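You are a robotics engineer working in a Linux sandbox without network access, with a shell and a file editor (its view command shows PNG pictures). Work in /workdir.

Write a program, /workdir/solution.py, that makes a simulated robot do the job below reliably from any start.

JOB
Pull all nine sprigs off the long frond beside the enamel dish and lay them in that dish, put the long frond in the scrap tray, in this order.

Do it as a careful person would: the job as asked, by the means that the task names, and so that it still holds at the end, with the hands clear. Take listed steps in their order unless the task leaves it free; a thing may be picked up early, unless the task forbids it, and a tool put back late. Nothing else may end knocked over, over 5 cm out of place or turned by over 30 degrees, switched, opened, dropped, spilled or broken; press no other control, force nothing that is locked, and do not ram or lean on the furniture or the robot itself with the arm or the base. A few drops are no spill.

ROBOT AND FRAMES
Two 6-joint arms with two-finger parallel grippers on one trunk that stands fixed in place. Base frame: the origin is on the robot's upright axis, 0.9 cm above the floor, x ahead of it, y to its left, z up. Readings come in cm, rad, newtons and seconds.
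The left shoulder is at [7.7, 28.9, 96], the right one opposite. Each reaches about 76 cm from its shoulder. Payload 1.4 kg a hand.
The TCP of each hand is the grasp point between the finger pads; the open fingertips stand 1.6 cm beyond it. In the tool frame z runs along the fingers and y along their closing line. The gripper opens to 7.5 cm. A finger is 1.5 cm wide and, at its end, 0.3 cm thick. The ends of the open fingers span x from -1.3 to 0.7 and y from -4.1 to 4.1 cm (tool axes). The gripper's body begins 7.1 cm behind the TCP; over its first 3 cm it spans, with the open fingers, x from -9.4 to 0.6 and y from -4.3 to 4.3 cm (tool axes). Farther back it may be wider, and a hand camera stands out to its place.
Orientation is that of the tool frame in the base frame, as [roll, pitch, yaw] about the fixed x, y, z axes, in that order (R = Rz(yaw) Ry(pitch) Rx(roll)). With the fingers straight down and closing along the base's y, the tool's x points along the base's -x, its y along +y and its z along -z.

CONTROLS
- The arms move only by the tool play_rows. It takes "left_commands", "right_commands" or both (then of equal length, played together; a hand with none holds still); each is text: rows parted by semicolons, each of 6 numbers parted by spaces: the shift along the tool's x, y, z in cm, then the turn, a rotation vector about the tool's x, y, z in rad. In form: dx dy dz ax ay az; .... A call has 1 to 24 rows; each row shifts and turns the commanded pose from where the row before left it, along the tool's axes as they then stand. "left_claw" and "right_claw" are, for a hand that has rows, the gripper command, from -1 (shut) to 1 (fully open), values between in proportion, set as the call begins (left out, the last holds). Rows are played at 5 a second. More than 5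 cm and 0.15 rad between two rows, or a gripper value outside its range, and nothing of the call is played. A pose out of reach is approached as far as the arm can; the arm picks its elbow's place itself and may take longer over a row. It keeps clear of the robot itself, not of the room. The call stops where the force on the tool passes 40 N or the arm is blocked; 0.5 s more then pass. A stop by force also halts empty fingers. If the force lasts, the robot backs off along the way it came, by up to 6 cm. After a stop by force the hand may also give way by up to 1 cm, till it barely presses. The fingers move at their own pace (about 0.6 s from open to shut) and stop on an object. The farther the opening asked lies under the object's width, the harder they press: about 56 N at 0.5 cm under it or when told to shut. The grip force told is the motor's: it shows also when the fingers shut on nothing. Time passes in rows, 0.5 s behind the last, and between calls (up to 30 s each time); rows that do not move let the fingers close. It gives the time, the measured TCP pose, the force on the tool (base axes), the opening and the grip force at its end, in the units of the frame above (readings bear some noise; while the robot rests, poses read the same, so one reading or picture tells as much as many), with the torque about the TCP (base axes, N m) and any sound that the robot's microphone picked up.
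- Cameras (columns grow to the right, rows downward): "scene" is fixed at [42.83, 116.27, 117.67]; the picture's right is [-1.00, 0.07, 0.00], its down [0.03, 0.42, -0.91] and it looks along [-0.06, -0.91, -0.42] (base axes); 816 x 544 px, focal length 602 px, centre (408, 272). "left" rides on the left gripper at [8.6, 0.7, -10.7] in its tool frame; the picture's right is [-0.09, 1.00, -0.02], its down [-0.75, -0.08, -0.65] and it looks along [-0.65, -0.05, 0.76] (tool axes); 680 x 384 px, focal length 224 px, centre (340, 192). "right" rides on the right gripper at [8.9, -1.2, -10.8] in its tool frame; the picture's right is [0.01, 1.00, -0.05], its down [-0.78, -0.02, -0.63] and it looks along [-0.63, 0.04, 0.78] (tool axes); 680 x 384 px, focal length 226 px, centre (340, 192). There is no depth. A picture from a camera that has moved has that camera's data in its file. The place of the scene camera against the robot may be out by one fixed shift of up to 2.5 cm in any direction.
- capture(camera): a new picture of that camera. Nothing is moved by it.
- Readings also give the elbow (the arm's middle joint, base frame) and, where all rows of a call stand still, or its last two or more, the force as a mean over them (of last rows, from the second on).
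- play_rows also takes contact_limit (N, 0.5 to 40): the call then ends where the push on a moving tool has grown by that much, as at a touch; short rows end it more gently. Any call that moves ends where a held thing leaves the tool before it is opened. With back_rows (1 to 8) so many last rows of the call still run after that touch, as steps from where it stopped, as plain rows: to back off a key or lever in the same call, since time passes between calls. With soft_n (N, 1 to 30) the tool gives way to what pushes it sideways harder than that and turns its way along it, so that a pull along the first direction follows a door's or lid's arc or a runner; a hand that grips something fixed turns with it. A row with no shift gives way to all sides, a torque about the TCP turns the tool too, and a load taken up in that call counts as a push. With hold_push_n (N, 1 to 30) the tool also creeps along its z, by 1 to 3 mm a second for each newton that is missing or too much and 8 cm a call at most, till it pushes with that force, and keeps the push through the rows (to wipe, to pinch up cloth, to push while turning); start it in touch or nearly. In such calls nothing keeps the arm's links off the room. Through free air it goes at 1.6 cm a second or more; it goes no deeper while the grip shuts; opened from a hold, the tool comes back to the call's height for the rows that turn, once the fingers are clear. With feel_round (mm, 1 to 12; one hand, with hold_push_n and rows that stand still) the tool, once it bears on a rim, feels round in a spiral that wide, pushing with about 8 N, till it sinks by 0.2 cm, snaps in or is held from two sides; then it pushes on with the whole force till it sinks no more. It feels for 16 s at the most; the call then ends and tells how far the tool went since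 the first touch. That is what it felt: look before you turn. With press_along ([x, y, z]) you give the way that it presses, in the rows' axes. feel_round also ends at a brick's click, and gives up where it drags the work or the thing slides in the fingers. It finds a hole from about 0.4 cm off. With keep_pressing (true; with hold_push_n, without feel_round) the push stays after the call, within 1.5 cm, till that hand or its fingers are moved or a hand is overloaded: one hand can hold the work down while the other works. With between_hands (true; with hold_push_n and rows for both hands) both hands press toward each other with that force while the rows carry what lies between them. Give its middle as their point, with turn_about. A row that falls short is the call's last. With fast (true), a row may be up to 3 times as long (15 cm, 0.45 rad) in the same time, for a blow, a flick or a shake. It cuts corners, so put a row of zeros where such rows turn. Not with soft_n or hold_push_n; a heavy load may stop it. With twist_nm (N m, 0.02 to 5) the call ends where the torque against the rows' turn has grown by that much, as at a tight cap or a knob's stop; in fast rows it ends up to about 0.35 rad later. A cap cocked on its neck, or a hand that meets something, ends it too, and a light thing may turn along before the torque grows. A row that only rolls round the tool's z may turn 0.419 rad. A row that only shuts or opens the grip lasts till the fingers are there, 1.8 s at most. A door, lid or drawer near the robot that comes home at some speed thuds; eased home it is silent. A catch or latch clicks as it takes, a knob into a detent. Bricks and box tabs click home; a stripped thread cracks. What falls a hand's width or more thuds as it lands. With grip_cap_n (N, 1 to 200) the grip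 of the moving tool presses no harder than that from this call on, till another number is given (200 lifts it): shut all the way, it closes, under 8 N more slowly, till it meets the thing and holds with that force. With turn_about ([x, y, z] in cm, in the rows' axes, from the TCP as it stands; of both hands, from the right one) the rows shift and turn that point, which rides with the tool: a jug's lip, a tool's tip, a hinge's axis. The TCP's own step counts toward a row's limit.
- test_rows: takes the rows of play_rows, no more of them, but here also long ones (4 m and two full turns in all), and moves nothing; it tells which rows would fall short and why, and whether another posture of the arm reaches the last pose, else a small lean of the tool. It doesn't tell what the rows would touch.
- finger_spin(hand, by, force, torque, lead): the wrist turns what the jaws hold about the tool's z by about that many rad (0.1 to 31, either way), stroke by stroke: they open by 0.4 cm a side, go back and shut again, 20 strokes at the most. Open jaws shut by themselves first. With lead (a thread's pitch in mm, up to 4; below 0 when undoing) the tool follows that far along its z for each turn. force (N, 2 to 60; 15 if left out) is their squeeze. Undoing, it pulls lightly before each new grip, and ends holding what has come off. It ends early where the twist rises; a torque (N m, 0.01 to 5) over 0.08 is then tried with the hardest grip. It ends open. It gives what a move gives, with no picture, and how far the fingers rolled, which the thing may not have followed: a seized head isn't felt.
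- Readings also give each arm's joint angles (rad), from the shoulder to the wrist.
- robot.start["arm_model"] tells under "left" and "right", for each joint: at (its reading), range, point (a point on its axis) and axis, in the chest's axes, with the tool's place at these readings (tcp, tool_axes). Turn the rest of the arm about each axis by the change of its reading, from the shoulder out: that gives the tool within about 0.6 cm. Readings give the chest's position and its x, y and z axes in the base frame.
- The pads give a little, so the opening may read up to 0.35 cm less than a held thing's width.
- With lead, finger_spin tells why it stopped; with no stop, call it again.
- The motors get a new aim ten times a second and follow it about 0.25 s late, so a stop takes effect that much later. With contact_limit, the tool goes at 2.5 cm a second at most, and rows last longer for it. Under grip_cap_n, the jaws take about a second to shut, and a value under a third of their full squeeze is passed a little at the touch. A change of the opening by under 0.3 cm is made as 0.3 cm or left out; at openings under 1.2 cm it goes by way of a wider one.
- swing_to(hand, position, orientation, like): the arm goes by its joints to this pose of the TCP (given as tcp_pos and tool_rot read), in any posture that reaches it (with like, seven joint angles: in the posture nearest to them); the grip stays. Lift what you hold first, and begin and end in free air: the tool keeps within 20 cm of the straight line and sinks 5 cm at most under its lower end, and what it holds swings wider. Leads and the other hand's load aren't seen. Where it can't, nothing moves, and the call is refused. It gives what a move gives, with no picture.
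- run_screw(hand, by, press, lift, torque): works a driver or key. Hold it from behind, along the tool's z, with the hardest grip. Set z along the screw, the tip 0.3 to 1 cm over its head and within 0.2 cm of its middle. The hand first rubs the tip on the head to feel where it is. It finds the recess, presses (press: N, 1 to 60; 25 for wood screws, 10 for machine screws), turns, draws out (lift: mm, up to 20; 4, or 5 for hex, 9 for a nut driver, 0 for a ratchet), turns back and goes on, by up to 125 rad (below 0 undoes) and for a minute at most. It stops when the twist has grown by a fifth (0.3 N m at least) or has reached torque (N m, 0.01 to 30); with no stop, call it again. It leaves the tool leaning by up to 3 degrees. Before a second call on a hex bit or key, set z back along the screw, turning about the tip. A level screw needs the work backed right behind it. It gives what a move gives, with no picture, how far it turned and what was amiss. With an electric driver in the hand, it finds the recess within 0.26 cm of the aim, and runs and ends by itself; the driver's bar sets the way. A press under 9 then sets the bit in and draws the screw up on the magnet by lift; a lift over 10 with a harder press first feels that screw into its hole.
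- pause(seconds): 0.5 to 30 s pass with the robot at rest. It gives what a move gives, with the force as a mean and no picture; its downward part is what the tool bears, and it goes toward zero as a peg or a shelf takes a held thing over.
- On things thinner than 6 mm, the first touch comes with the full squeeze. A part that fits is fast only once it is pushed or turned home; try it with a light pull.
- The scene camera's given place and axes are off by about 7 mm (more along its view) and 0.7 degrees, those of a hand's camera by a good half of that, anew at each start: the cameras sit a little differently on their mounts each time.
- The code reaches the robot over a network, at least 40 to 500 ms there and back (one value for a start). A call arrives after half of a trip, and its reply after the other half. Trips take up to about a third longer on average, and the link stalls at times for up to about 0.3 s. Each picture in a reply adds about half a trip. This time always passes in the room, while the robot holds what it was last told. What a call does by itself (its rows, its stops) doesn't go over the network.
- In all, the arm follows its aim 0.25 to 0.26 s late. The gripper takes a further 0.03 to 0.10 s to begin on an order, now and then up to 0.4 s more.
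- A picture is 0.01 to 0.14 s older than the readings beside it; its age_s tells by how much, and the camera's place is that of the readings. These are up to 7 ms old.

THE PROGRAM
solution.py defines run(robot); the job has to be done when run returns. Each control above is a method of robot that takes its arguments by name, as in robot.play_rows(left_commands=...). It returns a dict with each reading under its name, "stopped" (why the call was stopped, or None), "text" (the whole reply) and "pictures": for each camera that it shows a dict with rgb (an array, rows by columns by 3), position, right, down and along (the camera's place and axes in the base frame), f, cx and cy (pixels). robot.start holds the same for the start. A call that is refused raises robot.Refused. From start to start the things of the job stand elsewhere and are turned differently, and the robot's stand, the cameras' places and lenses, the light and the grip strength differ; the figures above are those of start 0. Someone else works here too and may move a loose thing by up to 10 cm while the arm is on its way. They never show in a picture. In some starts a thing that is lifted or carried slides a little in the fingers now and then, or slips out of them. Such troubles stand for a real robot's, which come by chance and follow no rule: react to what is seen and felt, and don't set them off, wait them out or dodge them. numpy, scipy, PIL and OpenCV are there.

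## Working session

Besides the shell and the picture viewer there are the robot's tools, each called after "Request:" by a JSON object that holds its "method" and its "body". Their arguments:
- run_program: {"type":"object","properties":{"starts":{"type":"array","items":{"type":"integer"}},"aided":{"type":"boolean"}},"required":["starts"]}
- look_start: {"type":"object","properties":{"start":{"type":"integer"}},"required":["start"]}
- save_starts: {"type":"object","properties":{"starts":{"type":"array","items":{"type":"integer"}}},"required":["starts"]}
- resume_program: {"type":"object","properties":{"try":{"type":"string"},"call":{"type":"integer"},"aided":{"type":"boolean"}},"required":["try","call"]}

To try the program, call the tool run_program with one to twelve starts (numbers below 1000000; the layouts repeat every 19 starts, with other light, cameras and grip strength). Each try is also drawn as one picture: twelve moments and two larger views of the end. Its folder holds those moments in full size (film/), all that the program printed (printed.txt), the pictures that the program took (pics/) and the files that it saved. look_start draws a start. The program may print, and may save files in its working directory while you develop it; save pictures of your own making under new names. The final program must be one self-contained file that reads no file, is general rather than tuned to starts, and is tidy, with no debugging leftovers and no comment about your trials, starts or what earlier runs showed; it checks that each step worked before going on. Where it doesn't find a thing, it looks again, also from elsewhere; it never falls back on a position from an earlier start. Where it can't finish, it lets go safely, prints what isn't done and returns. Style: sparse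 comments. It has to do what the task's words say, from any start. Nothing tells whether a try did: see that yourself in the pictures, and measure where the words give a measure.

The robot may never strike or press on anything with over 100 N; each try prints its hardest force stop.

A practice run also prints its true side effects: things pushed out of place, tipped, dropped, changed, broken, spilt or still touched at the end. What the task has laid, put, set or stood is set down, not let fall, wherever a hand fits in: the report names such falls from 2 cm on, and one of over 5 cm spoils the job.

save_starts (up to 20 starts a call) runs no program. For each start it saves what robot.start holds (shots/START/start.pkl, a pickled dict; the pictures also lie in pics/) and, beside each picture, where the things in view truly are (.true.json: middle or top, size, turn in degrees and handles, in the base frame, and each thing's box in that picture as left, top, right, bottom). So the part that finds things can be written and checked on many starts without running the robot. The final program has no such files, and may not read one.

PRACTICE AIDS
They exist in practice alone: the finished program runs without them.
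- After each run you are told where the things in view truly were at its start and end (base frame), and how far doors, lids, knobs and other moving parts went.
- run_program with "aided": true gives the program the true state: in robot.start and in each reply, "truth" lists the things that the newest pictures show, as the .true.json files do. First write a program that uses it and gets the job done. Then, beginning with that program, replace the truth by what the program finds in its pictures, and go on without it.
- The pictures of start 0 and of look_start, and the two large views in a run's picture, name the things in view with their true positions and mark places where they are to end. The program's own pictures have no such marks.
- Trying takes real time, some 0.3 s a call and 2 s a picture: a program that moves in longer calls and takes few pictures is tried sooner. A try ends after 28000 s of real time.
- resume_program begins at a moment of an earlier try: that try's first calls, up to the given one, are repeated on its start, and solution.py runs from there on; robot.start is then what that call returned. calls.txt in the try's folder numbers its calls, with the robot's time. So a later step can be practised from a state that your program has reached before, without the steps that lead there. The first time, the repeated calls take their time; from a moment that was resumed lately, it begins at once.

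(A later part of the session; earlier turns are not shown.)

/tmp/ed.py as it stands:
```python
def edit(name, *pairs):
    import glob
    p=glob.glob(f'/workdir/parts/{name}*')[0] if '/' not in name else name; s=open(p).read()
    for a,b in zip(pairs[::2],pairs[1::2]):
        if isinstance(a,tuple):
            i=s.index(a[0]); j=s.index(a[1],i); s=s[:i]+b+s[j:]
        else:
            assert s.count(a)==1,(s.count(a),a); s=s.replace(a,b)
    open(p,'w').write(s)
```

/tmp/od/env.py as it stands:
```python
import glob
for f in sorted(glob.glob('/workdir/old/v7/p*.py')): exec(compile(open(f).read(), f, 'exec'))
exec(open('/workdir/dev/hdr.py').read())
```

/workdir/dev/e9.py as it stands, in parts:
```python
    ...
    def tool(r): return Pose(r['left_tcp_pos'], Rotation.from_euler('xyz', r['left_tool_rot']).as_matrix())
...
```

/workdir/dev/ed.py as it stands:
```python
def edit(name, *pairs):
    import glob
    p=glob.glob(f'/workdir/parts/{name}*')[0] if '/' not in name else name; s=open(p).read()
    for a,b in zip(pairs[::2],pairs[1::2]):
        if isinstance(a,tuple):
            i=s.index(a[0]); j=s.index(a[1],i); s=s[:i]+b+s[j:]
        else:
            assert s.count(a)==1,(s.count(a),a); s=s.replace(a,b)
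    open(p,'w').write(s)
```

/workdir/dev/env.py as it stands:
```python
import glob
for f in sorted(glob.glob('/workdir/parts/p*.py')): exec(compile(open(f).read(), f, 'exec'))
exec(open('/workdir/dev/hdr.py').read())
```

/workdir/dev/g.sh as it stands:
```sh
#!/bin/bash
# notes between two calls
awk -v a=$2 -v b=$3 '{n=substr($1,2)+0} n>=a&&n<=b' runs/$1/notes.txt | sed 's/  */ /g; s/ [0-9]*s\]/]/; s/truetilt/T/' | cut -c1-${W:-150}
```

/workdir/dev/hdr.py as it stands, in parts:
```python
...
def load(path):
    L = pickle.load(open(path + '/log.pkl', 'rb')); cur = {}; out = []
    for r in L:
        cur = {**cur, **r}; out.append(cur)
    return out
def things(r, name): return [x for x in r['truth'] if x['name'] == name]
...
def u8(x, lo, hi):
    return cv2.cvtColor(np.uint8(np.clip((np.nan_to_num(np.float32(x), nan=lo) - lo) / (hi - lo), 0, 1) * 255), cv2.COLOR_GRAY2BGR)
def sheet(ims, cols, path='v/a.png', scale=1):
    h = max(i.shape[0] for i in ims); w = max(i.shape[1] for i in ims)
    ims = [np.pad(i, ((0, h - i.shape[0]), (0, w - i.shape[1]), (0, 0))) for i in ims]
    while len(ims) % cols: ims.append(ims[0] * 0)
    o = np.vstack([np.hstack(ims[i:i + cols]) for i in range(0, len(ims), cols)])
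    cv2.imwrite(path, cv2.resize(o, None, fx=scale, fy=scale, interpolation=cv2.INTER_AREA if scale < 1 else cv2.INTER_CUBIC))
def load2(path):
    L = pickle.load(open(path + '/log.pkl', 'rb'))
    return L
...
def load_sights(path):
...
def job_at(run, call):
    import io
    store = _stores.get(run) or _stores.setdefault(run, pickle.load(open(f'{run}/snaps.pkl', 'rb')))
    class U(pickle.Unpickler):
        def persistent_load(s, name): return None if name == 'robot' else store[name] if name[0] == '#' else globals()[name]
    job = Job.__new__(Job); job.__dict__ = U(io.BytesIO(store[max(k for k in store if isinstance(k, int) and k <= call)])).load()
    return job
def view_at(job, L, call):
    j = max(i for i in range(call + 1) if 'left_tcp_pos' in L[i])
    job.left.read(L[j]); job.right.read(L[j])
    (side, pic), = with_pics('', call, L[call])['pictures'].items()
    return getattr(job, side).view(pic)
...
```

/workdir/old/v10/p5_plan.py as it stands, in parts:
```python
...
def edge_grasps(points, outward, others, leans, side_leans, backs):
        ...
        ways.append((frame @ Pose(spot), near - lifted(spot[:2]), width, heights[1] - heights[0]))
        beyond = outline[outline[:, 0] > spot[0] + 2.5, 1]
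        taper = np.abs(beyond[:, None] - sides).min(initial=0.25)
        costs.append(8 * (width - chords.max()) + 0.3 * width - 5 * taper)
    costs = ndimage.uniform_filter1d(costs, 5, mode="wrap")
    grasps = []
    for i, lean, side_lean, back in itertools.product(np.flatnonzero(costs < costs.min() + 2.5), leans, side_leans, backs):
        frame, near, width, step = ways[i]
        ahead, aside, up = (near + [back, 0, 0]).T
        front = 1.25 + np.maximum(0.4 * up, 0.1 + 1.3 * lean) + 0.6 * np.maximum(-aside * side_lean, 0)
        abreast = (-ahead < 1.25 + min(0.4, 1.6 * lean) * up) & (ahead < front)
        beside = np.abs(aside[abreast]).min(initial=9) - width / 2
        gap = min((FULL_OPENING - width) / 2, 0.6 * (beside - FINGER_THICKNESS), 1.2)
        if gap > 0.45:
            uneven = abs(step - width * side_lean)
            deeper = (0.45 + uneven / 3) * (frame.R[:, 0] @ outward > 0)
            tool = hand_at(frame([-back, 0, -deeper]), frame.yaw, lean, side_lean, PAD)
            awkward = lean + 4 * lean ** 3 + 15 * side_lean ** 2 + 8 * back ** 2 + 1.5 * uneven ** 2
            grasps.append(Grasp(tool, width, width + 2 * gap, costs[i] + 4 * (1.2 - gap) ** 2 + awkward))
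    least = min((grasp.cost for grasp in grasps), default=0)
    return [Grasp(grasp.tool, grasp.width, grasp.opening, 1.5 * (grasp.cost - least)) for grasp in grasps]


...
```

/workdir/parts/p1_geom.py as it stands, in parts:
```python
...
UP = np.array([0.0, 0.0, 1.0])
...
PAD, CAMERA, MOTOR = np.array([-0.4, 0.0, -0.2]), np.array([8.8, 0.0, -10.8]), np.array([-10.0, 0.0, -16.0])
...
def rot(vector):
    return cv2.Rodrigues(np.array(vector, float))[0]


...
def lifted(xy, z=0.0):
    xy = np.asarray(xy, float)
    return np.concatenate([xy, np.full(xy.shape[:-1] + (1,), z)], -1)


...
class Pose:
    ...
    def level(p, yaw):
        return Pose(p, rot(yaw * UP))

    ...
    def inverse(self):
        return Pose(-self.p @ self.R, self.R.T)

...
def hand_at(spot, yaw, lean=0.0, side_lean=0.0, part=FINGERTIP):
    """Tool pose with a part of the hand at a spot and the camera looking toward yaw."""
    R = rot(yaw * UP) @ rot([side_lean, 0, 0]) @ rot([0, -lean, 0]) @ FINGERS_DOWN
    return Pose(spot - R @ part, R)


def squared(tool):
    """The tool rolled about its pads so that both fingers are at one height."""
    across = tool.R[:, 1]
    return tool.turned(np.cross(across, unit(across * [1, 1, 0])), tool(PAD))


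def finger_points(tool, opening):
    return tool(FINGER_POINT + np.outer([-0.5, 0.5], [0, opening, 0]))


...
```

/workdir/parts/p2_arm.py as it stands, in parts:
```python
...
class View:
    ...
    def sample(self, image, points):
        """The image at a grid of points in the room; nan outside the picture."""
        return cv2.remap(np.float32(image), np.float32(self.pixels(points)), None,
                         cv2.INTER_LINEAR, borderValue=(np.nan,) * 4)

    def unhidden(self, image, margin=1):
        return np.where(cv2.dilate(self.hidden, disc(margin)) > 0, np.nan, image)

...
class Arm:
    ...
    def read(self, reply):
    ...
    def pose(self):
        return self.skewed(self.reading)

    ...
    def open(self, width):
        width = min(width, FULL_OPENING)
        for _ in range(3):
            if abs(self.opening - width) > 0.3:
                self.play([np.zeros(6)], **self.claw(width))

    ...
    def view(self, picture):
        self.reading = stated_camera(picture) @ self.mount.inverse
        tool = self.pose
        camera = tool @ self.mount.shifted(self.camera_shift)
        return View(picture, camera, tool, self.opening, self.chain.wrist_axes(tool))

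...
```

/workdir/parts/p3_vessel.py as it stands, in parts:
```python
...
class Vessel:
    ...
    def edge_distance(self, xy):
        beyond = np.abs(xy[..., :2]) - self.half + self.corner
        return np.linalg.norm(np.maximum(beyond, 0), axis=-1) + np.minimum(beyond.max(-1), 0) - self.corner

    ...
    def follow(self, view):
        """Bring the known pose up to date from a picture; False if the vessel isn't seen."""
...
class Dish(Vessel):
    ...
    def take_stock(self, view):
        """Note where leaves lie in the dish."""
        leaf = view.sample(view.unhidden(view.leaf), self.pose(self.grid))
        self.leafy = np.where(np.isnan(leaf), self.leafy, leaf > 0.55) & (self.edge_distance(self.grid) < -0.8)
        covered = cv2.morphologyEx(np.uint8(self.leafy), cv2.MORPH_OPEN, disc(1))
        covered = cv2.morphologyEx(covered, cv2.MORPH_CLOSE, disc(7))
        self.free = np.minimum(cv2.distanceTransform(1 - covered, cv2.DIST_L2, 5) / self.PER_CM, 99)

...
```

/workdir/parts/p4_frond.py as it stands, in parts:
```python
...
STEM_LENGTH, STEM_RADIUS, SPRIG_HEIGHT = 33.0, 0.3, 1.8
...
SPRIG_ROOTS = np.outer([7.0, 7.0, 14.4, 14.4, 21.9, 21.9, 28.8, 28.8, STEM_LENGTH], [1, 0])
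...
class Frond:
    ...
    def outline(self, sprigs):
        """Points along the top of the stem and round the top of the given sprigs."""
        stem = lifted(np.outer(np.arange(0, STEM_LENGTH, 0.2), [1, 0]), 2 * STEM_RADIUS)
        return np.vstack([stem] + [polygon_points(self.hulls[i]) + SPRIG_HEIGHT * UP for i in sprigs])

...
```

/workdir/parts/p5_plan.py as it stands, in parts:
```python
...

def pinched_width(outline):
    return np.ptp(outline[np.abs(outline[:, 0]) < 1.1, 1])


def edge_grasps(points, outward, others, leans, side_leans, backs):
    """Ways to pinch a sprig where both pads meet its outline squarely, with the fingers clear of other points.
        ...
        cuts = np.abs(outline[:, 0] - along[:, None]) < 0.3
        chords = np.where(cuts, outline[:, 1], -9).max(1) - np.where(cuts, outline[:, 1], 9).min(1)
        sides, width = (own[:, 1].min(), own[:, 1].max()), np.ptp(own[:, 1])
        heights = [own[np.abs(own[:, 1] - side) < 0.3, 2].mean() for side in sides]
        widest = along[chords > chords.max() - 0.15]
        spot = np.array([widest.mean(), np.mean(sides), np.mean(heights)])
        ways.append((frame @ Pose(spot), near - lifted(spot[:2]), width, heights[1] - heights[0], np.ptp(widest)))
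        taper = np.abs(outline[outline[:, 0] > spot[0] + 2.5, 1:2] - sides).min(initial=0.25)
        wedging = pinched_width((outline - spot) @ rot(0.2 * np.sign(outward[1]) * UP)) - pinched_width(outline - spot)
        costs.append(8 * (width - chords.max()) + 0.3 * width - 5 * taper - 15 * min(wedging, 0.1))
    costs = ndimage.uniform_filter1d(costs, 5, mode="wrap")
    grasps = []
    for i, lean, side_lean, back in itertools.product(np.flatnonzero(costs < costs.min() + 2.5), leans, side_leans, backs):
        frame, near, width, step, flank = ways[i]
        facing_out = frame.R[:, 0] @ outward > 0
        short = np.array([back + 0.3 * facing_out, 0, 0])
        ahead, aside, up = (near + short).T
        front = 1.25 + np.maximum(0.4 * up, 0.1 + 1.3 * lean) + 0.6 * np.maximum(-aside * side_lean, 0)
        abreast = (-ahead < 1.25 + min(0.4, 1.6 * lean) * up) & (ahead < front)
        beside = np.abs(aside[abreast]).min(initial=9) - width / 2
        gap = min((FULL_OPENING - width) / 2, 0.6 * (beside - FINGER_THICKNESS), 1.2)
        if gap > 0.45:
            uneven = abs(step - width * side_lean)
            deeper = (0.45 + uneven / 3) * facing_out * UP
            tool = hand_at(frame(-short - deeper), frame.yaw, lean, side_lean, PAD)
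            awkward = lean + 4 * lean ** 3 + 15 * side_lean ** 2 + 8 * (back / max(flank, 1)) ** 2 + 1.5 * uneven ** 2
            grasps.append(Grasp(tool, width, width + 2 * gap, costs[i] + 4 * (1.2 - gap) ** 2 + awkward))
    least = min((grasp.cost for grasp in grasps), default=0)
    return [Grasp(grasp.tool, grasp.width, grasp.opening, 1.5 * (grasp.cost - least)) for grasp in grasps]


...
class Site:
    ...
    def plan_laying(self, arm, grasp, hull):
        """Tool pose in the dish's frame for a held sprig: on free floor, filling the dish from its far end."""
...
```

View /workdir/v/a.png

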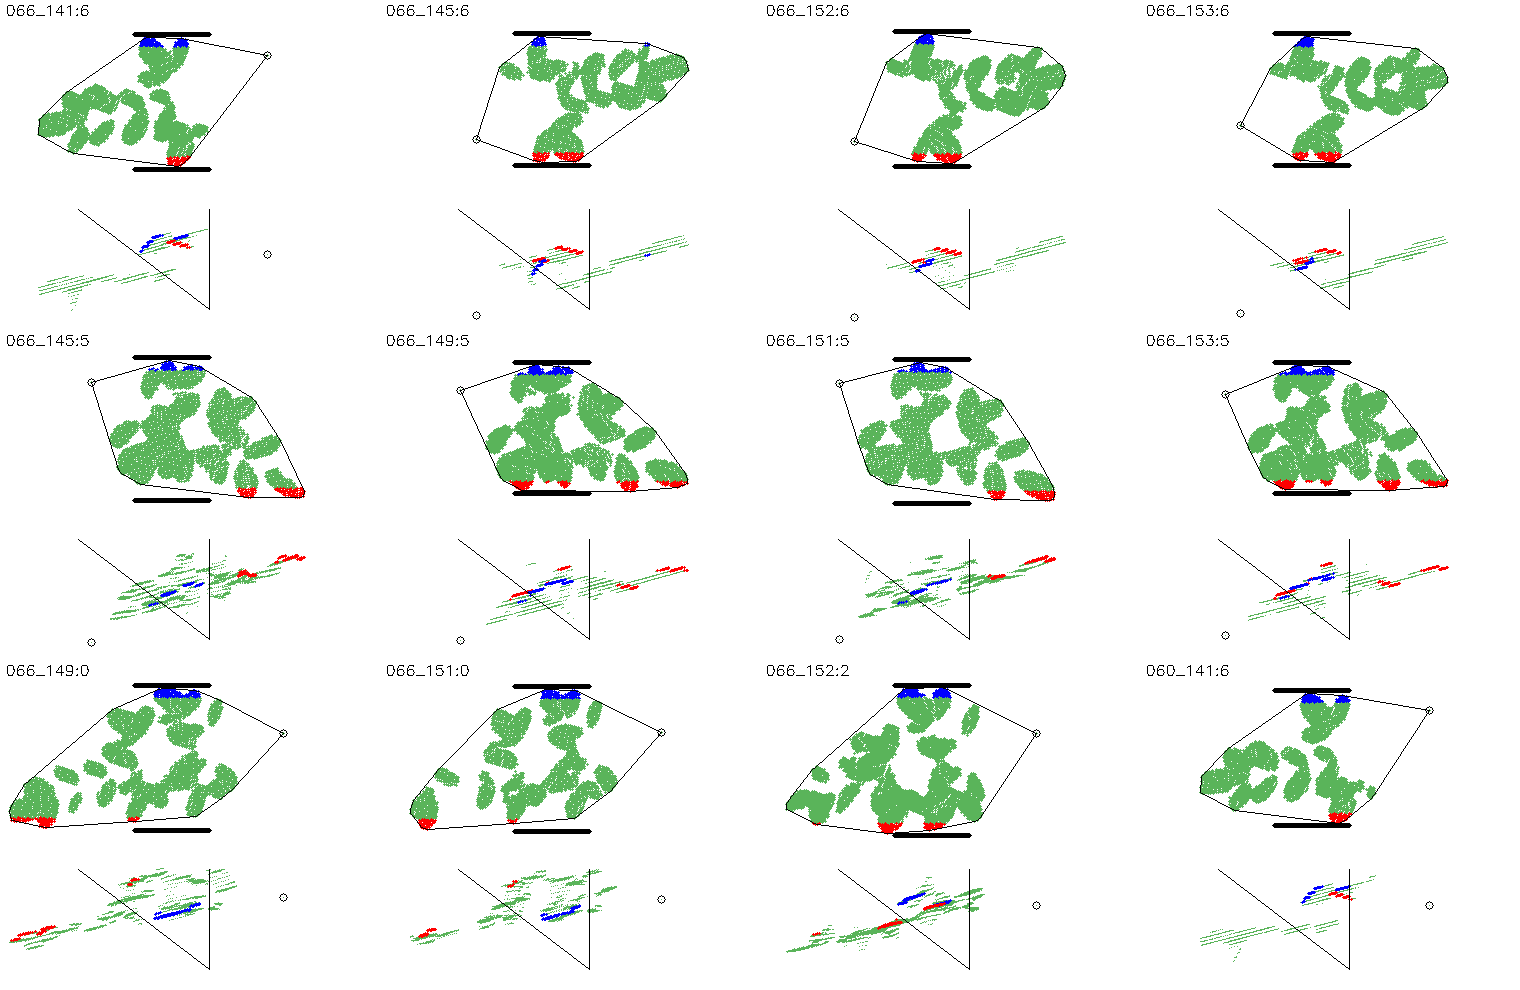

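```bash
cd /workdir; cat > dev/t74.py <<'E'
exec(open('/workdir/dev/env.py').read())
import os,pickle
from scipy.spatial import ConvexHull
rows=[]
for run in sys.argv[1:]:
    try: L,F,S,views=load_sights(run)
    except Exception as e: print(run,'skip',e); continue
    sizes=[tuple(t['size'][:2]) for t in things(L[0],'leafy sprig')]
    def T(i,s):
        for t in things(L[i],'leafy sprig') if L[i].get('truth') else []:
            if tuple(t['size'][:2])==sizes[s]: return t
    for l in open(run+'/notes.txt'):
        if 'PULL' not in l: continue
        p=l.split('PULL')[1].split();c=int(l.split()[0][1:]);s=int(p[0])
        k=max(i for i in S if i<c);tool=Pose(*S[k]['views'][0][2]);pose=Pose(*S[k]['out'])
        pop=next((i for i in range(k,c+1) if 'heard: pop' in L[i]['text']),None)
        if not pop or pop<k+5: continue
        a,b=T(pop-1,s),T(min(pop+3,c),s)
        if not(a and b): continue
        q=tool.inverse(pose(np.vstack([F.leaves[s],lifted(SPRIG_ROOTS[s],STEM_RADIUS)])))
        f=[np.median([L[i]['left_gripper_force'] for i in r if 'left_gripper_force' in L[i]]) for r in (range(pop-3,pop),range(pop,pop+3))]
        rows.append(dict(run=run[5:8]+'_'+run[14:],s=s,yaw=int(p[1]),q=q,f=f,lost=float(p[4])<3.2,dy=(b['yaw']-a['yaw']+180)%360-180,tilt=b['tilt'],n=int(p[5]),rel=((pose.inverse@tool).p,(pose.inverse@tool).R)))
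pickle.dump(rows,open('/tmp/t74.pkl','wb'));print(len(rows))
E
python3 dev/t74.py runs/05[0-4]_* runs/06[0-36]_* 2>&1 | tail -5
cat > dev/t75.py <<'E'
import pickle,numpy as np,sys
from scipy.spatial import ConvexHull
rows=pickle.load(open('/tmp/t74.pkl','rb'))
rng=np.random.default_rng(0)
def contacts(q):
    h=ConvexHull(q);w=rng.dirichlet([.4]*3,150)
    P=(w@q[h.simplices]).reshape(-1,3)
    out=[]
    for sg in(-1,1):
        Q=P[(P[:,0]>-1.5)&(P[:,0]<.7)]
        Q=Q[sg*Q[:,1]>(sg*Q[:,1]).max()-.15]
        m=(Q[:,0]-(.7-1.3*(1.6-Q[:,2])))/1.64
        out.append((Q[:,0].min(),Q[:,0].max(),Q[:,2].mean(),m.max(),m.mean()))
    return np.array(out)
for r in rows: r['c']=contacts(r['q'])
if __name__=='__main__':
  for name,fn,bins in (('slope margin max',lambda r:r['c'][:,3].min(),[-2,0,.2,.4,.6,.8,1,1.2,3]),('slope margin mean',lambda r:r['c'][:,4].min(),[-2,0,.2,.4,.6,.8,1,1.2,3]),('xmin of rightmost',lambda r:r['c'][:,0].max(),[-2,-1.2,-.9,-.6,-.3,0,.3,1]),('force',lambda r:r['f'][0],[0,1,1.4,1.8,2.2,2.6,9]),('dz',lambda r:abs(np.diff(r['c'][:,2])[0]),[0,.2,.4,.6,.8,1,3])):
    print(name)
    for a,b in zip(bins,bins[1:]):
        t=''
        for sel in (lambda r:r['s']!=6,lambda r:r['s']==6):
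            R=[r for r in rows if a<=fn(r)<b and sel(r)]
            t+=f"   n{len(R):3} lost {sum(r['lost'] for r in R):2} turned {sum(not r['lost'] and (abs(r['dy'])>4 or r['tilt']>6) for r in R):2}"
        print(f'  {a:5}..{b:4}',t)
E
python3 dev/t75.py
```

```text
runs/051_start142 skip [Errno 2] No such file or directory: 'runs/051_start142/log.pkl'
runs/052_start148 skip [Errno 2] No such file or directory: 'runs/052_start148/log.pkl'
runs/053_start148 skip [Errno 2] No such file or directory: 'runs/053_start148/log.pkl'
runs/054_start142 skip [Errno 2] No such file or directory: 'runs/054_start142/log.pkl'
241
slope margin max
     -2..   0    n  0 lost  0 turned  0   n  0 lost  0 turned  0
      0.. 0.2    n  0 lost  0 turned  0   n  0 lost  0 turned  0
    0.2.. 0.4    n  0 lost  0 turned  0   n  0 lost  0 turned  0
    0.4.. 0.6    n  5 lost  1 turned  0   n  0 lost  0 turned  0
    0.6.. 0.8    n 23 lost  0 turned  1   n  1 lost  0 turned  0
    0.8..   1    n 35 lost  1 turned  2   n  1 lost  0 turned  0
      1.. 1.2    n 53 lost  1 turned  3   n  2 lost  1 turned  0
    1.2..   3    n 97 lost  7 turned  3   n 24 lost 10 turned  1
slope margin mean
     -2..   0    n  8 lost  0 turned  1   n  0 lost  0 turned  0
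      0.. 0.2    n 22 lost  1 turned  1   n  0 lost  0 turned  0
    0.2.. 0.4    n 31 lost  1 turned  1   n  4 lost  2 turned  0
    0.4.. 0.6    n 35 lost  1 turned  0   n  2 lost  0 turned  0
    0.6.. 0.8    n 59 lost  2 turned  2   n  0 lost  0 turned  0
    0.8..   1    n 34 lost  2 turned  3   n  2 lost  2 turned  0
      1.. 1.2    n 22 lost  3 turned  0   n  7 lost  3 turned  1
    1.2..   3    n  2 lost  0 turned  1   n 13 lost  4 turned  0
xmin of rightmost
     -2..-1.2    n 66 lost  4 turned  3   n  4 lost  3 turned  0
   -1.2..-0.9    n 76 lost  3 turned  3   n  6 lost  2 turned  0
   -0.9..-0.6    n 40 lost  1 turned  2   n 10 lost  4 turned  1
   -0.6..-0.3    n 17 lost  2 turned  0   n  8 lost  2 turned  0
   -0.3..   0    n 13 lost  0 turned  1   n  0 lost  0 turned  0
      0.. 0.3    n  1 lost  0 turned  0   n  0 lost  0 turned  0
    0.3..   1    n  0 lost  0 turned  0   n  0 lost  0 turned  0
force
      0..   1    n  9 lost  1 turned  1   n  0 lost  0 turned  0
      1.. 1.4    n 24 lost  1 turned  1   n  1 lost  1 turned  0
    1.4.. 1.8    n 60 lost  6 turned  2   n  6 lost  3 turned  0
    1.8.. 2.2    n 49 lost  1 turned  1   n 10 lost  5 turned  0
    2.2.. 2.6    n 30 lost  1 turned  2   n  7 lost  1 turned  1
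    2.6..   9    n 41 lost  0 turned  2   n  4 lost  1 turned  0
dz
      0.. 0.2    n 23 lost  1 turned  0   n 19 lost  7 turned  1
    0.2.. 0.4    n 67 lost  3 turned  2   n  7 lost  2 turned  0
    0.4.. 0.6    n 67 lost  3 turned  1   n  2 lost  2 turned  0
    0.6.. 0.8    n 27 lost  1 turned  1   n  0 lost  0 turned  0
    0.8..   1    n 10 lost  0 turned  3   n  0 lost  0 turned  0
      1..   3    n 19 lost  2 turned  2   n  0 lost  0 turned  0
```

```bash
cd /workdir; grep -E "LAY|release|dish" runs/066_start151/notes.txt | sed 's/  */ /g' | cut -c1-120 | head -14; cat > dev/t76.py <<'E'
exec(open('/workdir/dev/env.py').read())
for run in sys.argv[2:]:
    L=load2(run);sizes=[tuple(t['size'][:2]) for t in things(L[0],'leafy sprig')];D=things(L[0],'enamel dish')[0];print(D['size'])
    for s in map(int,sys.argv[1]):
        last=None;o=[]
        for i,r in enumerate(L):
            if not r.get('truth'): continue
            D=(things(r,'enamel dish') or [D])[0]
            for t in things(r,'leafy sprig'):
                if tuple(t['size'][:2])==sizes[s]:
                    p=Pose.level(D['centre'],np.radians(D['yaw'])).inverse(t['centre'])
                    if p[2]<2.5 and p[0]>-16 and (last is None or np.abs(p-last).max()>.4): o.append(f"{i}:{p.round(1)}t{t['tilt']}");last=p
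        print(s,' '.join(' '.join(o).split()))
E
python3 dev/t76.py 876 runs/066_start151; ls runs/066_start151/pics | tail -12 | head -3; grep -n "== gather" runs/066_start151/notes.txt; cat dev/see.py
```

```text
[0 0s] == find_dish
[7 7s] dish ERR [0.07 0.19 0.15] yaw 1.9 truetilt 0
[113 145s] LAY [9.19 4.67 0.57] -46.33 -0.97
[123 155s] release [ 0.04 -0. 0.09] 4.12
[170 208s] LAY [ 9.7 -2.92 0.57] 53.61 -0.97
[179 218s] release [-0.05 -0.04 0.22] 4.43
[219 268s] LAY [ 9.09 -4.37 1.02] -52.14 -0.91
[229 280s] release [ 0.32 -0.05 1.33] 4.03
[347 413s] LAY [4.83 3.63 0.57] 33.58 -0.97
[357 422s] release [-0.08 0.08 -0.04] 4.59
[449 545s] LAY [ 4.9 -3.66 0.57] 8.55 -0.97
[458 554s] release [ 1.39 -0.51 2.6 ] 4.25
[498 606s] LAY [ 8.91 -0.97 0.98] -31.29 -0.97
[508 616s] release [ 0.77 -0.25 0.83] 4.59
[29.0, 20.0, 3.0]
8 118:[9.5 4.8 0.5]t3 124:[ 9.6 4.9 -0.2]t0 358:[10.5 5.3 -0.2]t0
7 174:[ 9.7 -2.6 1.1]t4 180:[ 9.8 -2.7 -0.2]t0 453:[ 9.3 -3.2 -0.3]t4 454:[ 9.3 -3.9 0. ]t10 457:[ 9.2 -4. 0.4]t23 459:[11.8 -1.9 1.2]t48 499:[12.5 -1.9 1.3]t46 510:[12.9 -1.5 1.3]t80
6 224:[ 9.9 -4. 2.2]t14 230:[ 9.7 -4.3 1.4]t0 453:[ 9.5 -4.7 1.1]t4 454:[ 9.4 -5.3 1.3]t9 457:[ 9.1 -5.5 1.7]t21 459:[10.8 -4.3 1.4]t48 499:[11.5 -6.2 1.2]t36 503:[10.9 -6.3 -0.2]t2
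701_left.json
701_left.png
704_left.json
199:[638 767s] == gather
exec(open('/workdir/dev/env.py').read())
L,F,S,views=load_sights(sys.argv[1]);ims=[]
for c in sys.argv[2:]:
    if c=='m':
        grid,green,leafy=F.debug
        im=np.where(leafy[...,None],cv2.applyColorMap(np.uint8(grid[...,2]/2.4*255),cv2.COLORMAP_JET),u8(green,-.1,.6))
        for h in F.hulls: cv2.polylines(im,[np.int32((h-grid[0,0,:2])*14)],True,(255,255,255))
        ims.append(cv2.resize(im[::-1],(1360,748)));continue
    c=int(c)
    if c in S:
        for v in views(S[c]): ims.append(overlay(v,F,Pose(*S[c]['out']),S[c]['sprigs']))
    else: ims.append(cv2.resize(list(with_pics('',c,L[c])['pictures'].values())[0]['rgb'][...,::-1],(1360,768)))
    cv2.putText(ims[-1],str(c),(10,40),0,1.2,(255,0,255),2)
sheet([i if c=='m' or 'm' in sys.argv else i[:600] for i in ims],min(2,len(ims)),scale=.58 if len(ims)>1 else .9)
```

```bash
cd /workdir; sed -n '/^class Dish/,/^class Tray/p' parts/p3_vessel.py; W=110 bash dev/g.sh 066_start151 180 200 | head -8;  W=110 bash dev/g.sh 066_start151 400 425 | head -8
```

```text
class Dish(Vessel):
    """Known by its blue rim."""

    PER_CM, REACH = 5, 24

    def __init__(self):
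        super().__init__((14.35, 9.85), 2.4, 2.9)
        self.grid = plane_grid(*[(-self.REACH, self.REACH)] * 2, self.PER_CM, self.floor + SPRIG_HEIGHT / 2)
        self.leafy = np.zeros(self.grid.shape[:2], bool)
        self.free = np.full(self.leafy.shape, 99.0)

    def take_stock(self, view):
        """Note where leaves lie in the dish."""
        leaf = view.sample(view.unhidden(view.leaf), self.pose(self.grid))
        self.leafy = np.where(np.isnan(leaf), self.leafy, leaf > 0.55) & (self.edge_distance(self.grid) < -0.8)
        covered = cv2.morphologyEx(np.uint8(self.leafy), cv2.MORPH_OPEN, disc(1))
        covered = cv2.morphologyEx(covered, cv2.MORPH_CLOSE, disc(7))
        self.free = np.minimum(cv2.distanceTransform(1 - covered, cv2.DIST_L2, 5) / self.PER_CM, 99)

    def room(self, points):
        """Distance from points in the dish's frame to the nearest leaf that lies in it."""
        cells = np.round((points[..., :2] + self.REACH) * self.PER_CM)
        cells = np.clip(cells, 0, len(self.free) - 1).astype(int)
        return self.free[cells[..., 1], cells[..., 0]]

    def mark_clutter(self, view):
        rays = view.rays(np.dstack(np.indices(view.leaf.shape)[::-1])) @ self.pose.R
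        camera = self.pose.inverse(view.camera.p)
        slopes = rays[..., :2] / np.maximum(-rays[..., 2:], 0.2)
        room = self.room(camera[:2] + slopes * (camera[2] - self.grid[0, 0, 2]))
        view.clutter = room < 0.6 + 0.7 * np.linalg.norm(slopes, axis=-1)

    def rim(self, view):
        ridge = cv2.morphologyEx(view.blue, cv2.MORPH_TOPHAT, disc(9))
        return view.unhidden(np.minimum(ridge / 0.1, (view.blue + 0.2) / 0.1), 3)

    def evidence(self, view, grid):
        bold = cv2.dilate(np.uint8(self.rim(view) > 1.8), disc(1))
        return blur(np.nan_to_num(view.sample(bold, grid + self.height * UP)), 1.5)

    def template(self, xy):
        distance = np.abs(self.edge_distance(xy))
        return (distance < 0.6) - 0.2 * ((distance > 2) & (distance < 4))

    def edge_response(self, view, lines):
        return view.sample(self.rim(view), lines)


class Tray(Vessel):
[183] == pluck
[185] sight 0.83 x [ 0.39 -0.69 -0. ] [ 0.2 0.3 -0.1] ERR [ 1.1 -0.47 0.01] yaw 2.0 T 1 tilt [-0.8 -0. ]
[185] plan 6 0.83
[185] MEET left [6] cost 0.08 at [-7.5 4.5 4.28] 114.48 tips [31.05 -2.55 -0.32] 110.0 [-0.25 0. ] w 4.57 5.93
[192] sight 0.91 x [-0.01 1.01 -0.43] [ 0.5 -1.1 0.4] ERR [ 0.26 -0.08 -0.04] yaw 1.8 T 1 tilt [1.3 0.5]
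[192] line_up 3.6 [ 1.06 0.62 -0.61] [-1.5 0.3 0.9]
[195] sight 0.92 x [ 0.07 0.32 -0.19] [-0.2 -0.4 -0.3] ERR [ 0. -0.12 -0.11] yaw 1.5 T 1 tilt [1.7 0.3]
[195] line_up 3.6 [ 0.1 0.14 -0.02] [-0.4 -0.2 -0.2]
[401] sight 0.95 x [0.13 0.03 0.06] [-0.2 -0.3 0.2] ERR [-0.73 0.12 -0.62] yaw 0.7 T 2 tilt [2.3 0.1]
[401] line_up 0.0 [-0.09 0.02 -0.29] [-0.6 -1. 0.2]
[403] width 0.5
[407] == pluck
[413] sight 0.75 x [ 0.37 -1.73 0.66] [ 0.6 -0.9 -0.7] ERR [ 0.93 -0.08 0.19] yaw 0.2 T 1 tilt [1.2 0.6]
[413] plan 3 1.35
[413] MEET left [3] cost 0.0 at [-1.5 1.5 5.06] 90.48 tips [16.66 3.54 -0.64] -110.0 [-0.25 0. ] w 4.78 7.18
[419] sight 0.92 x [-1.28 0.71 -0.29] [-0.8 1. 2.1] ERR [-0.07 -0.43 0.02] yaw 2.1 T 2 tilt [-0.9 -0.9]
```

```bash
cd /workdir; python3 dev/see.py runs/066_start151 185 413
```

```text
(no output)
```

View /workdir/v/a.png

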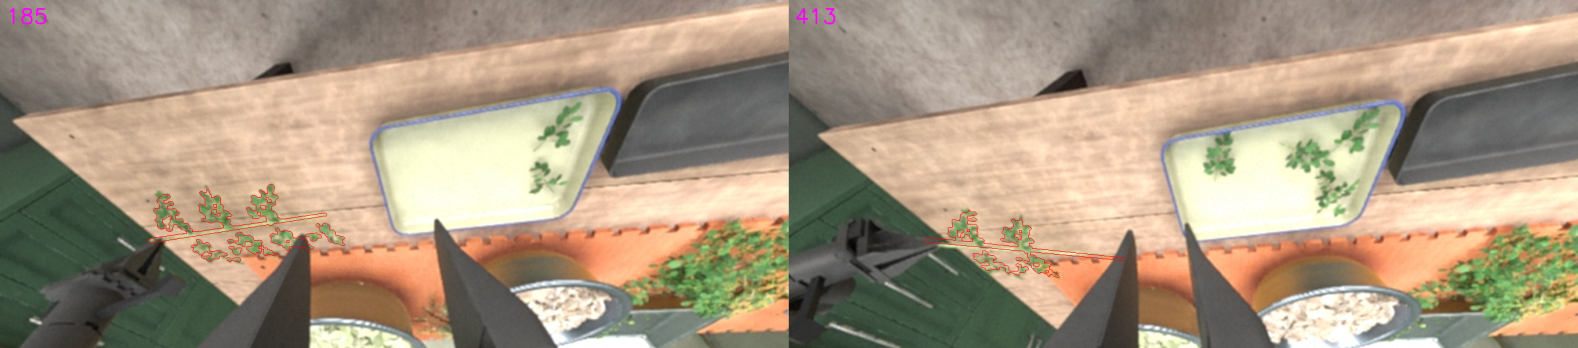

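```bash
cd /workdir; grep -n "def job_at" -A22 dev/hdr.py | head -40; sed -n '/^class Vessel/,/^class Dish/p' parts/p3_vessel.py
```

```text
61:def job_at(run, call):
62-    import io
63-    store = _stores.get(run) or _stores.setdefault(run, pickle.load(open(f'{run}/snaps.pkl', 'rb')))
64-    class U(pickle.Unpickler):
65-        def persistent_load(s, name): return None if name == 'robot' else store[name] if name[0] == '#' else globals()[name]
66-    job = Job.__new__(Job); job.__dict__ = U(io.BytesIO(store[max(k for k in store if isinstance(k, int) and k <= call)])).load()
67-    return job
68-def view_at(job, L, call):
69-    j = max(i for i in range(call + 1) if 'left_tcp_pos' in L[i])
70-    job.left.read(L[j]); job.right.read(L[j])
71-    (side, pic), = with_pics('', call, L[call])['pictures'].items()
72-    return getattr(job, side).view(pic)
73-def truth_at(L, call, name):
74-    for r in L[call::-1]:
75-        for t in r.get('truth') or []:
76-            if t['name'] == name: return t
class Vessel:
    """A shallow rounded box; its frame lies under its middle, with x along its length."""

    floor = 0.4

    def __init__(self, half, corner, height):
        self.half, self.corner, self.height = np.array(half), corner, height
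        self.pose = self.bench = None
        points, normals, inner = [], [], lifted(self.half - corner)
        for quarter in range(4):
            out, along = heading(quarter * np.pi / 2), heading((quarter + 1) * np.pi / 2)
            first, last = (out - along) * inner, (out + along) * inner
            line = np.linspace(first, last, int(np.linalg.norm(last - first) / 0.6))
            bend = [heading((quarter + part) * np.pi / 2) for part in (0.25, 0.5, 0.75)]
            points += list(line) + [last] * len(bend)
            normals += [out] * len(line) + bend
        self.normals = np.array(normals)
        self.edge = np.array(points) + corner * self.normals + height * UP

    def edge_distance(self, xy):
        beyond = np.abs(xy[..., :2]) - self.half + self.corner
        return np.linalg.norm(np.maximum(beyond, 0), axis=-1) + np.minimum(beyond.max(-1), 0) - self.corner

    def find(self, view, heights, x_range=(15, 80), y_range=(-35, 100)):
        """Search a stretch of the bench at the given heights; None if the vessel isn't seen."""
        found = []
        for z in heights:
            grid = plane_grid(x_range, y_range, 2, z)
            found.append(best_placement(self.evidence(view, grid), grid, self.template,
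                                        np.radians(np.arange(10, 171, 4))))
        doubt = (0.05, 3.0) if len(heights) > 1 else (0.025, 1.0)
        fits = (self.fit(view, pose, *doubt) for _, pose in sorted(found, key=lambda item: -item[0]))
        return next((pose for pose in fits if pose), None)

    def follow(self, view):
        """Bring the known pose up to date from a picture; False if the vessel isn't seen."""
        seen = self.fit(view, self.pose) or self.find(view, [self.bench])
        if seen is None or abs(seen.p[2] - self.bench) > 2:
            note("   vessel not seen", type(self).__name__, getattr(self, "last", [])[:3])  #dbg
            return False
        seen = seen.turned(np.cross(seen.R[:, 2], UP), view.tool.p)
        self.pose = Pose.level(seen.p, seen.yaw)
        return True

    def fit(self, view, pose, tilt=0.02, lift=0.7):
        """Draw a pose onto the vessel's edge in a picture; None if too little of the edge agrees."""
        points, normals = self.edge, self.normals
        spread = np.array([3.0, 3.0, lift, tilt, tilt, 0.1])

        def moved(x):
            return pose.turned(x[3:] * spread[3:], view.tool.p).shifted(x[:3] * spread[:3])

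        x = np.zeros(6)
        for search in (2.6, 1.4, 0.7):
            now = moved(x)
            offsets = np.arange(-search, search, 0.04)
            response = self.edge_response(view, now(points[:, None] + offsets[:, None] * normals[:, None]))
            in_view = np.isfinite(response[:, np.abs(offsets) < 0.5]).all(1)
            response = np.nan_to_num(response)
            seen = in_view & (response.max(1) > 1)
            if seen.sum() < 30:
                return None
            near_peak = np.abs(offsets - offsets[response.argmax(1), None]) < 0.4
            weight = np.maximum(response - response.max(1, keepdims=True) / 2, 1e-9) * near_peak
            edge = view.pixels(now(points + (weight @ offsets / weight.sum(1))[:, None] * normals))[seen]
            along = view.pixels(now(points + 0.1 * np.cross(UP, normals))) - view.pixels(now(points))
            across = unit(along[:, ::-1] * [1, -1])[seen]

            def misses(x):
                return dot(view.pixels(moved(x)(points[seen])) - edge, across)

            x = least_squares(lambda x: np.r_[softened(misses(x), 2.5 * search) / 1.5, x], x).x
        agree = np.abs(misses(x)) < 2.0
        sides = np.abs(normals[seen][agree]).sum(0)[:2]
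        self.last = (agree.sum(), in_view.sum(), np.abs(misses(x))[agree].mean().round(2), edge[agree])  #dbg
        return moved(x) if agree.sum() > 0.78 * in_view.sum() and sides.min() > 7 else None


class Dish(Vessel):
```

```bash
cd /workdir; cat > dev/t77.py <<'E'
exec(open('/workdir/dev/env.py').read())
ims=[]
for spec in sys.argv[1:]:
    run='runs/'+spec.replace('_','_start');L=load2(run)
    cs=[int(l.split()[0][1:]) for l in open(run+'/notes.txt') if '== lay' in l]
    for c in cs[1:7]:
        job=job_at(run,c);d=job.dish;arm,grasp,hull=job.load
        im=np.full(d.leafy.shape+(3,),255,np.uint8);im[d.free==0]=(170,220,170);im[d.leafy]=(0,140,0);im[np.abs(d.edge_distance(d.grid))<.15]=(255,0,0)
        im=cv2.resize(im,None,fx=1.6,fy=1.6,interpolation=0)
        place=job.site.plan_laying(arm,grasp,hull)
        T=place@squared(grasp.tool).inverse
        cv2.polylines(im,[np.int32((T(lifted(hull))[:,:2]+24)*8)],True,(0,0,255))
        for p in finger_points(place,grasp.width): cv2.circle(im,tuple(map(int,(p[:2]+24)*8)),3,(0,0,0),-1)
        ims.append(im[100:285,65:320][::-1].copy())
sheet(ims,6,scale=1)
E
python3 dev/t77.py 066_151 066_152 066_153
```

```text
(no output)
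```

View /workdir/v/a.png

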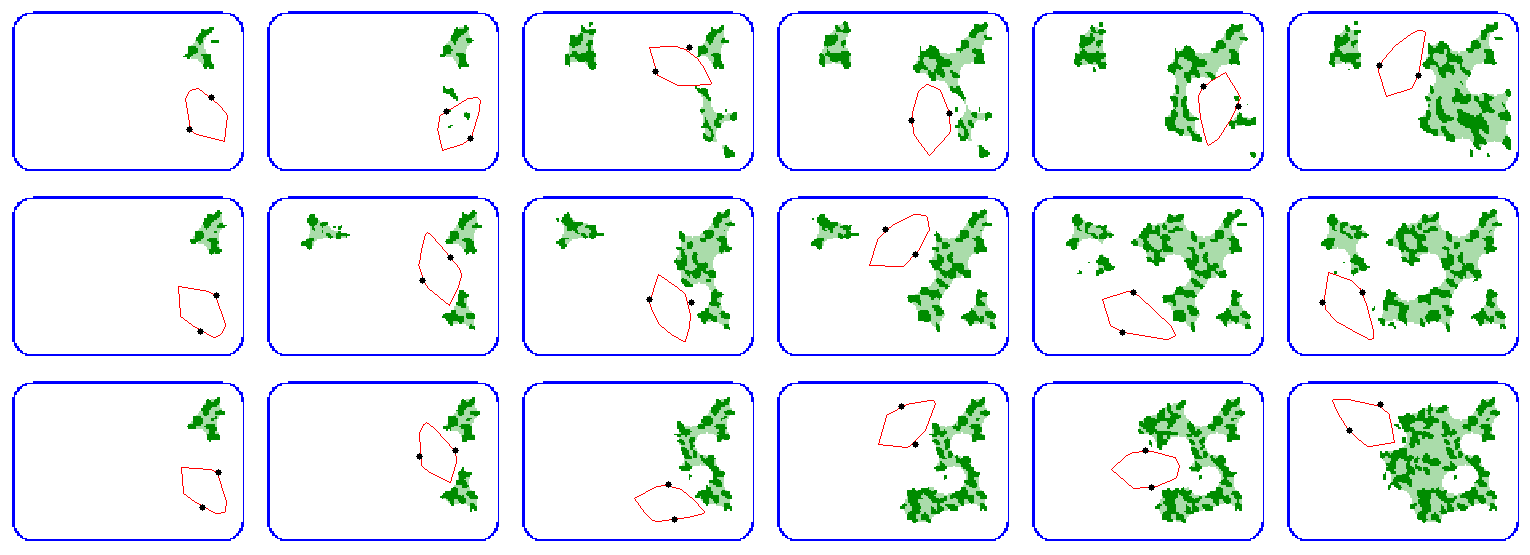

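```bash
cd /workdir; cat > dev/t78.py <<'E'
exec(open('/workdir/dev/env.py').read())
ims=[]
for spec in sys.argv[1:]:
    run='runs/'+spec.replace('_','_start');L=load2(run)
    cs=[int(l.split()[0][1:]) for l in open(run+'/notes.txt') if '] plan 3' in l]
    c=cs[0];job=job_at(run,c);d=job.dish;v=view_at(job,L,c);d.follow(v)
    g,li=(v.sample(v.unhidden(a),d.pose(d.grid)) for a in (v.green,v.light));ins=d.edge_distance(d.grid)<-.8
    print(spec,np.nanpercentile(g[ins],[5,25,50,60,70,80,90,97]).round(2),np.nanpercentile(li[ins],[3,10,20,30,40,50,75,95]).round(2))
    d.take_stock(v)
    im=np.full(d.leafy.shape+(3,),255,np.uint8);im[d.free==0]=(170,220,170);im[d.leafy]=(0,140,0);im[np.abs(d.edge_distance(d.grid))<.15]=(255,0,0)
    for a in (np.uint8(np.nan_to_num(v.sample(v.rgb,d.pose(d.grid))))[...,::-1],u8(np.nan_to_num(g),-.05,.3),im):
        ims.append(cv2.resize(a[63:177,42:198][::-1],None,fx=1.1,fy=1.1))
sheet(ims,9,scale=1)
E
python3 dev/t78.py 066_151 066_152 066_153 066_141 066_145 066_149 062_143 062_144 062_146 060_142 060_147 060_148 060_150
```

```text
066_151 [0.02 0.03 0.05 0.05 0.06 0.07 0.17 0.3 ] [0.27 0.47 0.67 0.78 0.87 0.94 1.   1.  ]
066_152 [0.02 0.02 0.03 0.03 0.03 0.05 0.18 0.34] [0.31 0.54 0.79 0.9  0.97 1.02 1.11 1.14]
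066_153 [0.   0.01 0.02 0.02 0.02 0.05 0.23 0.34] [0.25 0.45 0.74 0.83 0.9  0.96 1.06 1.09]
066_141 [0.02 0.03 0.03 0.03 0.03 0.05 0.17 0.32] [0.18 0.35 0.55 0.65 0.74 0.8  0.87 0.92]
066_145 [0.01 0.01 0.02 0.02 0.02 0.07 0.25 0.38] [0.29 0.43 0.6  0.69 0.77 0.83 0.92 0.97]
066_149 [0.   0.01 0.01 0.01 0.02 0.05 0.24 0.42] [0.04 0.28 0.58 0.68 0.74 0.78 0.88 0.92]
062_143 [0.03 0.03 0.04 0.04 0.04 0.07 0.23 0.34] [0.27 0.44 0.63 0.72 0.78 0.83 0.92 0.95]
062_144 [0.01 0.01 0.02 0.02 0.02 0.05 0.19 0.34] [0.49 0.65 0.87 0.99 1.06 1.11 1.19 1.22]
062_146 [0.01 0.02 0.02 0.02 0.03 0.06 0.21 0.34] [0.33 0.47 0.66 0.78 0.85 0.91 0.99 1.03]
060_142 [-0.    0.    0.01  0.01  0.01  0.05  0.22  0.31] [0.13 0.33 0.52 0.63 0.71 0.76 0.86 0.89]
060_147 [0.01 0.02 0.03 0.04 0.05 0.06 0.23 0.4 ] [0.22 0.42 0.71 0.87 0.93 0.99 1.08 1.1 ]
060_148 [0.   0.01 0.01 0.01 0.01 0.05 0.26 0.4 ] [0.11 0.33 0.7  0.83 0.89 0.94 1.03 1.06]
060_150 [0.03 0.04 0.04 0.05 0.05 0.1  0.32 0.45] [0.29 0.47 0.68 0.75 0.81 0.86 0.93 0.97]
```

View /workdir/v/a.png

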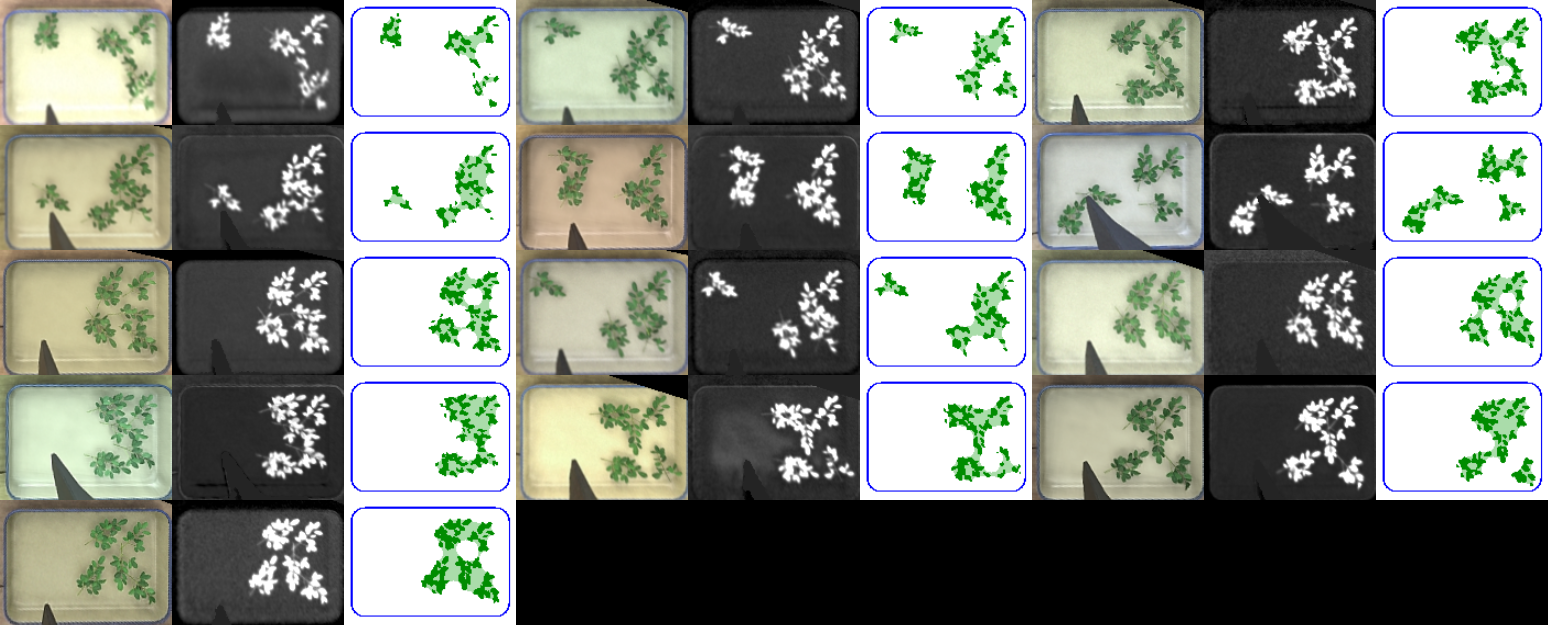

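```bash
cd /workdir; cat > /tmp/e.py <<'E'
exec(open('/workdir/dev/ed.py').read())
edit('p3', """        leaf = view.sample(view.unhidden(view.leaf), self.pose(self.grid))
        self.leafy = np.where(np.isnan(leaf), self.leafy, leaf > 0.55) & (self.edge_distance(self.grid) < -0.8)
""", """        leaf, light = (view.sample(view.unhidden(image), self.pose(self.grid)) for image in (view.leaf, view.light))
        inside = self.edge_distance(self.grid) < -0.8
        darker = light < np.percentile(np.nan_to_num(light[inside]), 90) - 0.15
        self.leafy = np.where(np.isnan(leaf), self.leafy, darker & (leaf > 0.22)) & inside
""")
edit('p5', """        facing_out = frame.R[:, 0] @ outward > 0
        short = np.array([back + 0.3 * facing_out, 0, 0])
        ahead, aside, up = (near + short).T
""","""        ahead, aside, up = (near + [back, 0, 0]).T
""",  """            deeper = (0.45 + uneven / 3) * facing_out * UP
            tool = hand_at(frame(-short - deeper), frame.yaw, lean, side_lean, PAD)
""", """            deeper = (0.45 + uneven / 3) * (frame.R[:, 0] @ outward > 0)
            tool = hand_at(frame([-back, 0, -deeper]), frame.yaw, lean, side_lean, PAD)
""", """def pinched_width(outline):
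    return np.ptp(outline[np.abs(outline[:, 0]) < 1.1, 1])


""", "", """        wedging = pinched_width((outline - spot) @ rot(0.2 * np.sign(outward[1]) * UP)) - pinched_width(outline - spot)
""", "", " - 15 * min(wedging, 0.1))", ")")
E
python3 /tmp/e.py; cat dev/build.py; ls -t dev | head -20; grep -n "RESUME" -B2 -A22 dev/tail.py 2>/dev/null | head -60; W=130 bash dev/g.sh 066_start152 170 197 | tail -5
```

```text
import sys, glob, re
mode = sys.argv[1] if len(sys.argv) > 1 else 'dev'
src = "".join(open(f).read().rstrip('\n') + "\n\n\n" for f in sorted(glob.glob('/workdir/parts/p*.py'))).rstrip('\n') + "\n"
if mode == 'final':
    src = "".join(l for l in src.splitlines(True) if not l.rstrip().endswith('#dbg'))
else:
    for f in sys.argv[2:]: src += "\n" + open(f).read()
    src += open('/workdir/dev/wrap.py').read()
compile(src, 'solution.py', 'exec')
open('/workdir/solution.py', 'w').write(src)
print(len(src.splitlines()), 'lines')
t78.py
t77.py
t76.py
t75.py
t74.py
t72.py
t73.py
q.sh
t71.py
t70.py
t69.py
t68.py
t67.py
t66.py
t65.py
t64.py
n.sh
mock.py
e21.py
e20.py
[182] line_up 3.6 [ 1.14 -0.03 -0.14] [-0.5 -0.7 0.2]
[187] sight 0.85 x [ 0.02 0.15 -0.12] [-0.3 -0.2 -0.4] ERR [ 0.52 -0.51 -0.26] yaw 1.9 T 1 tilt [ 1.4 -0.3]
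[187] line_up 0.0 [0.01 0.06 0.05] [-0.4 -0.4 -0.4]
[190] SHORT stopped in row 1 (left hand): the held thing left the tool; the commanded pose is now the measured one
[196] HEARD play_rows heard: pop, thud
```

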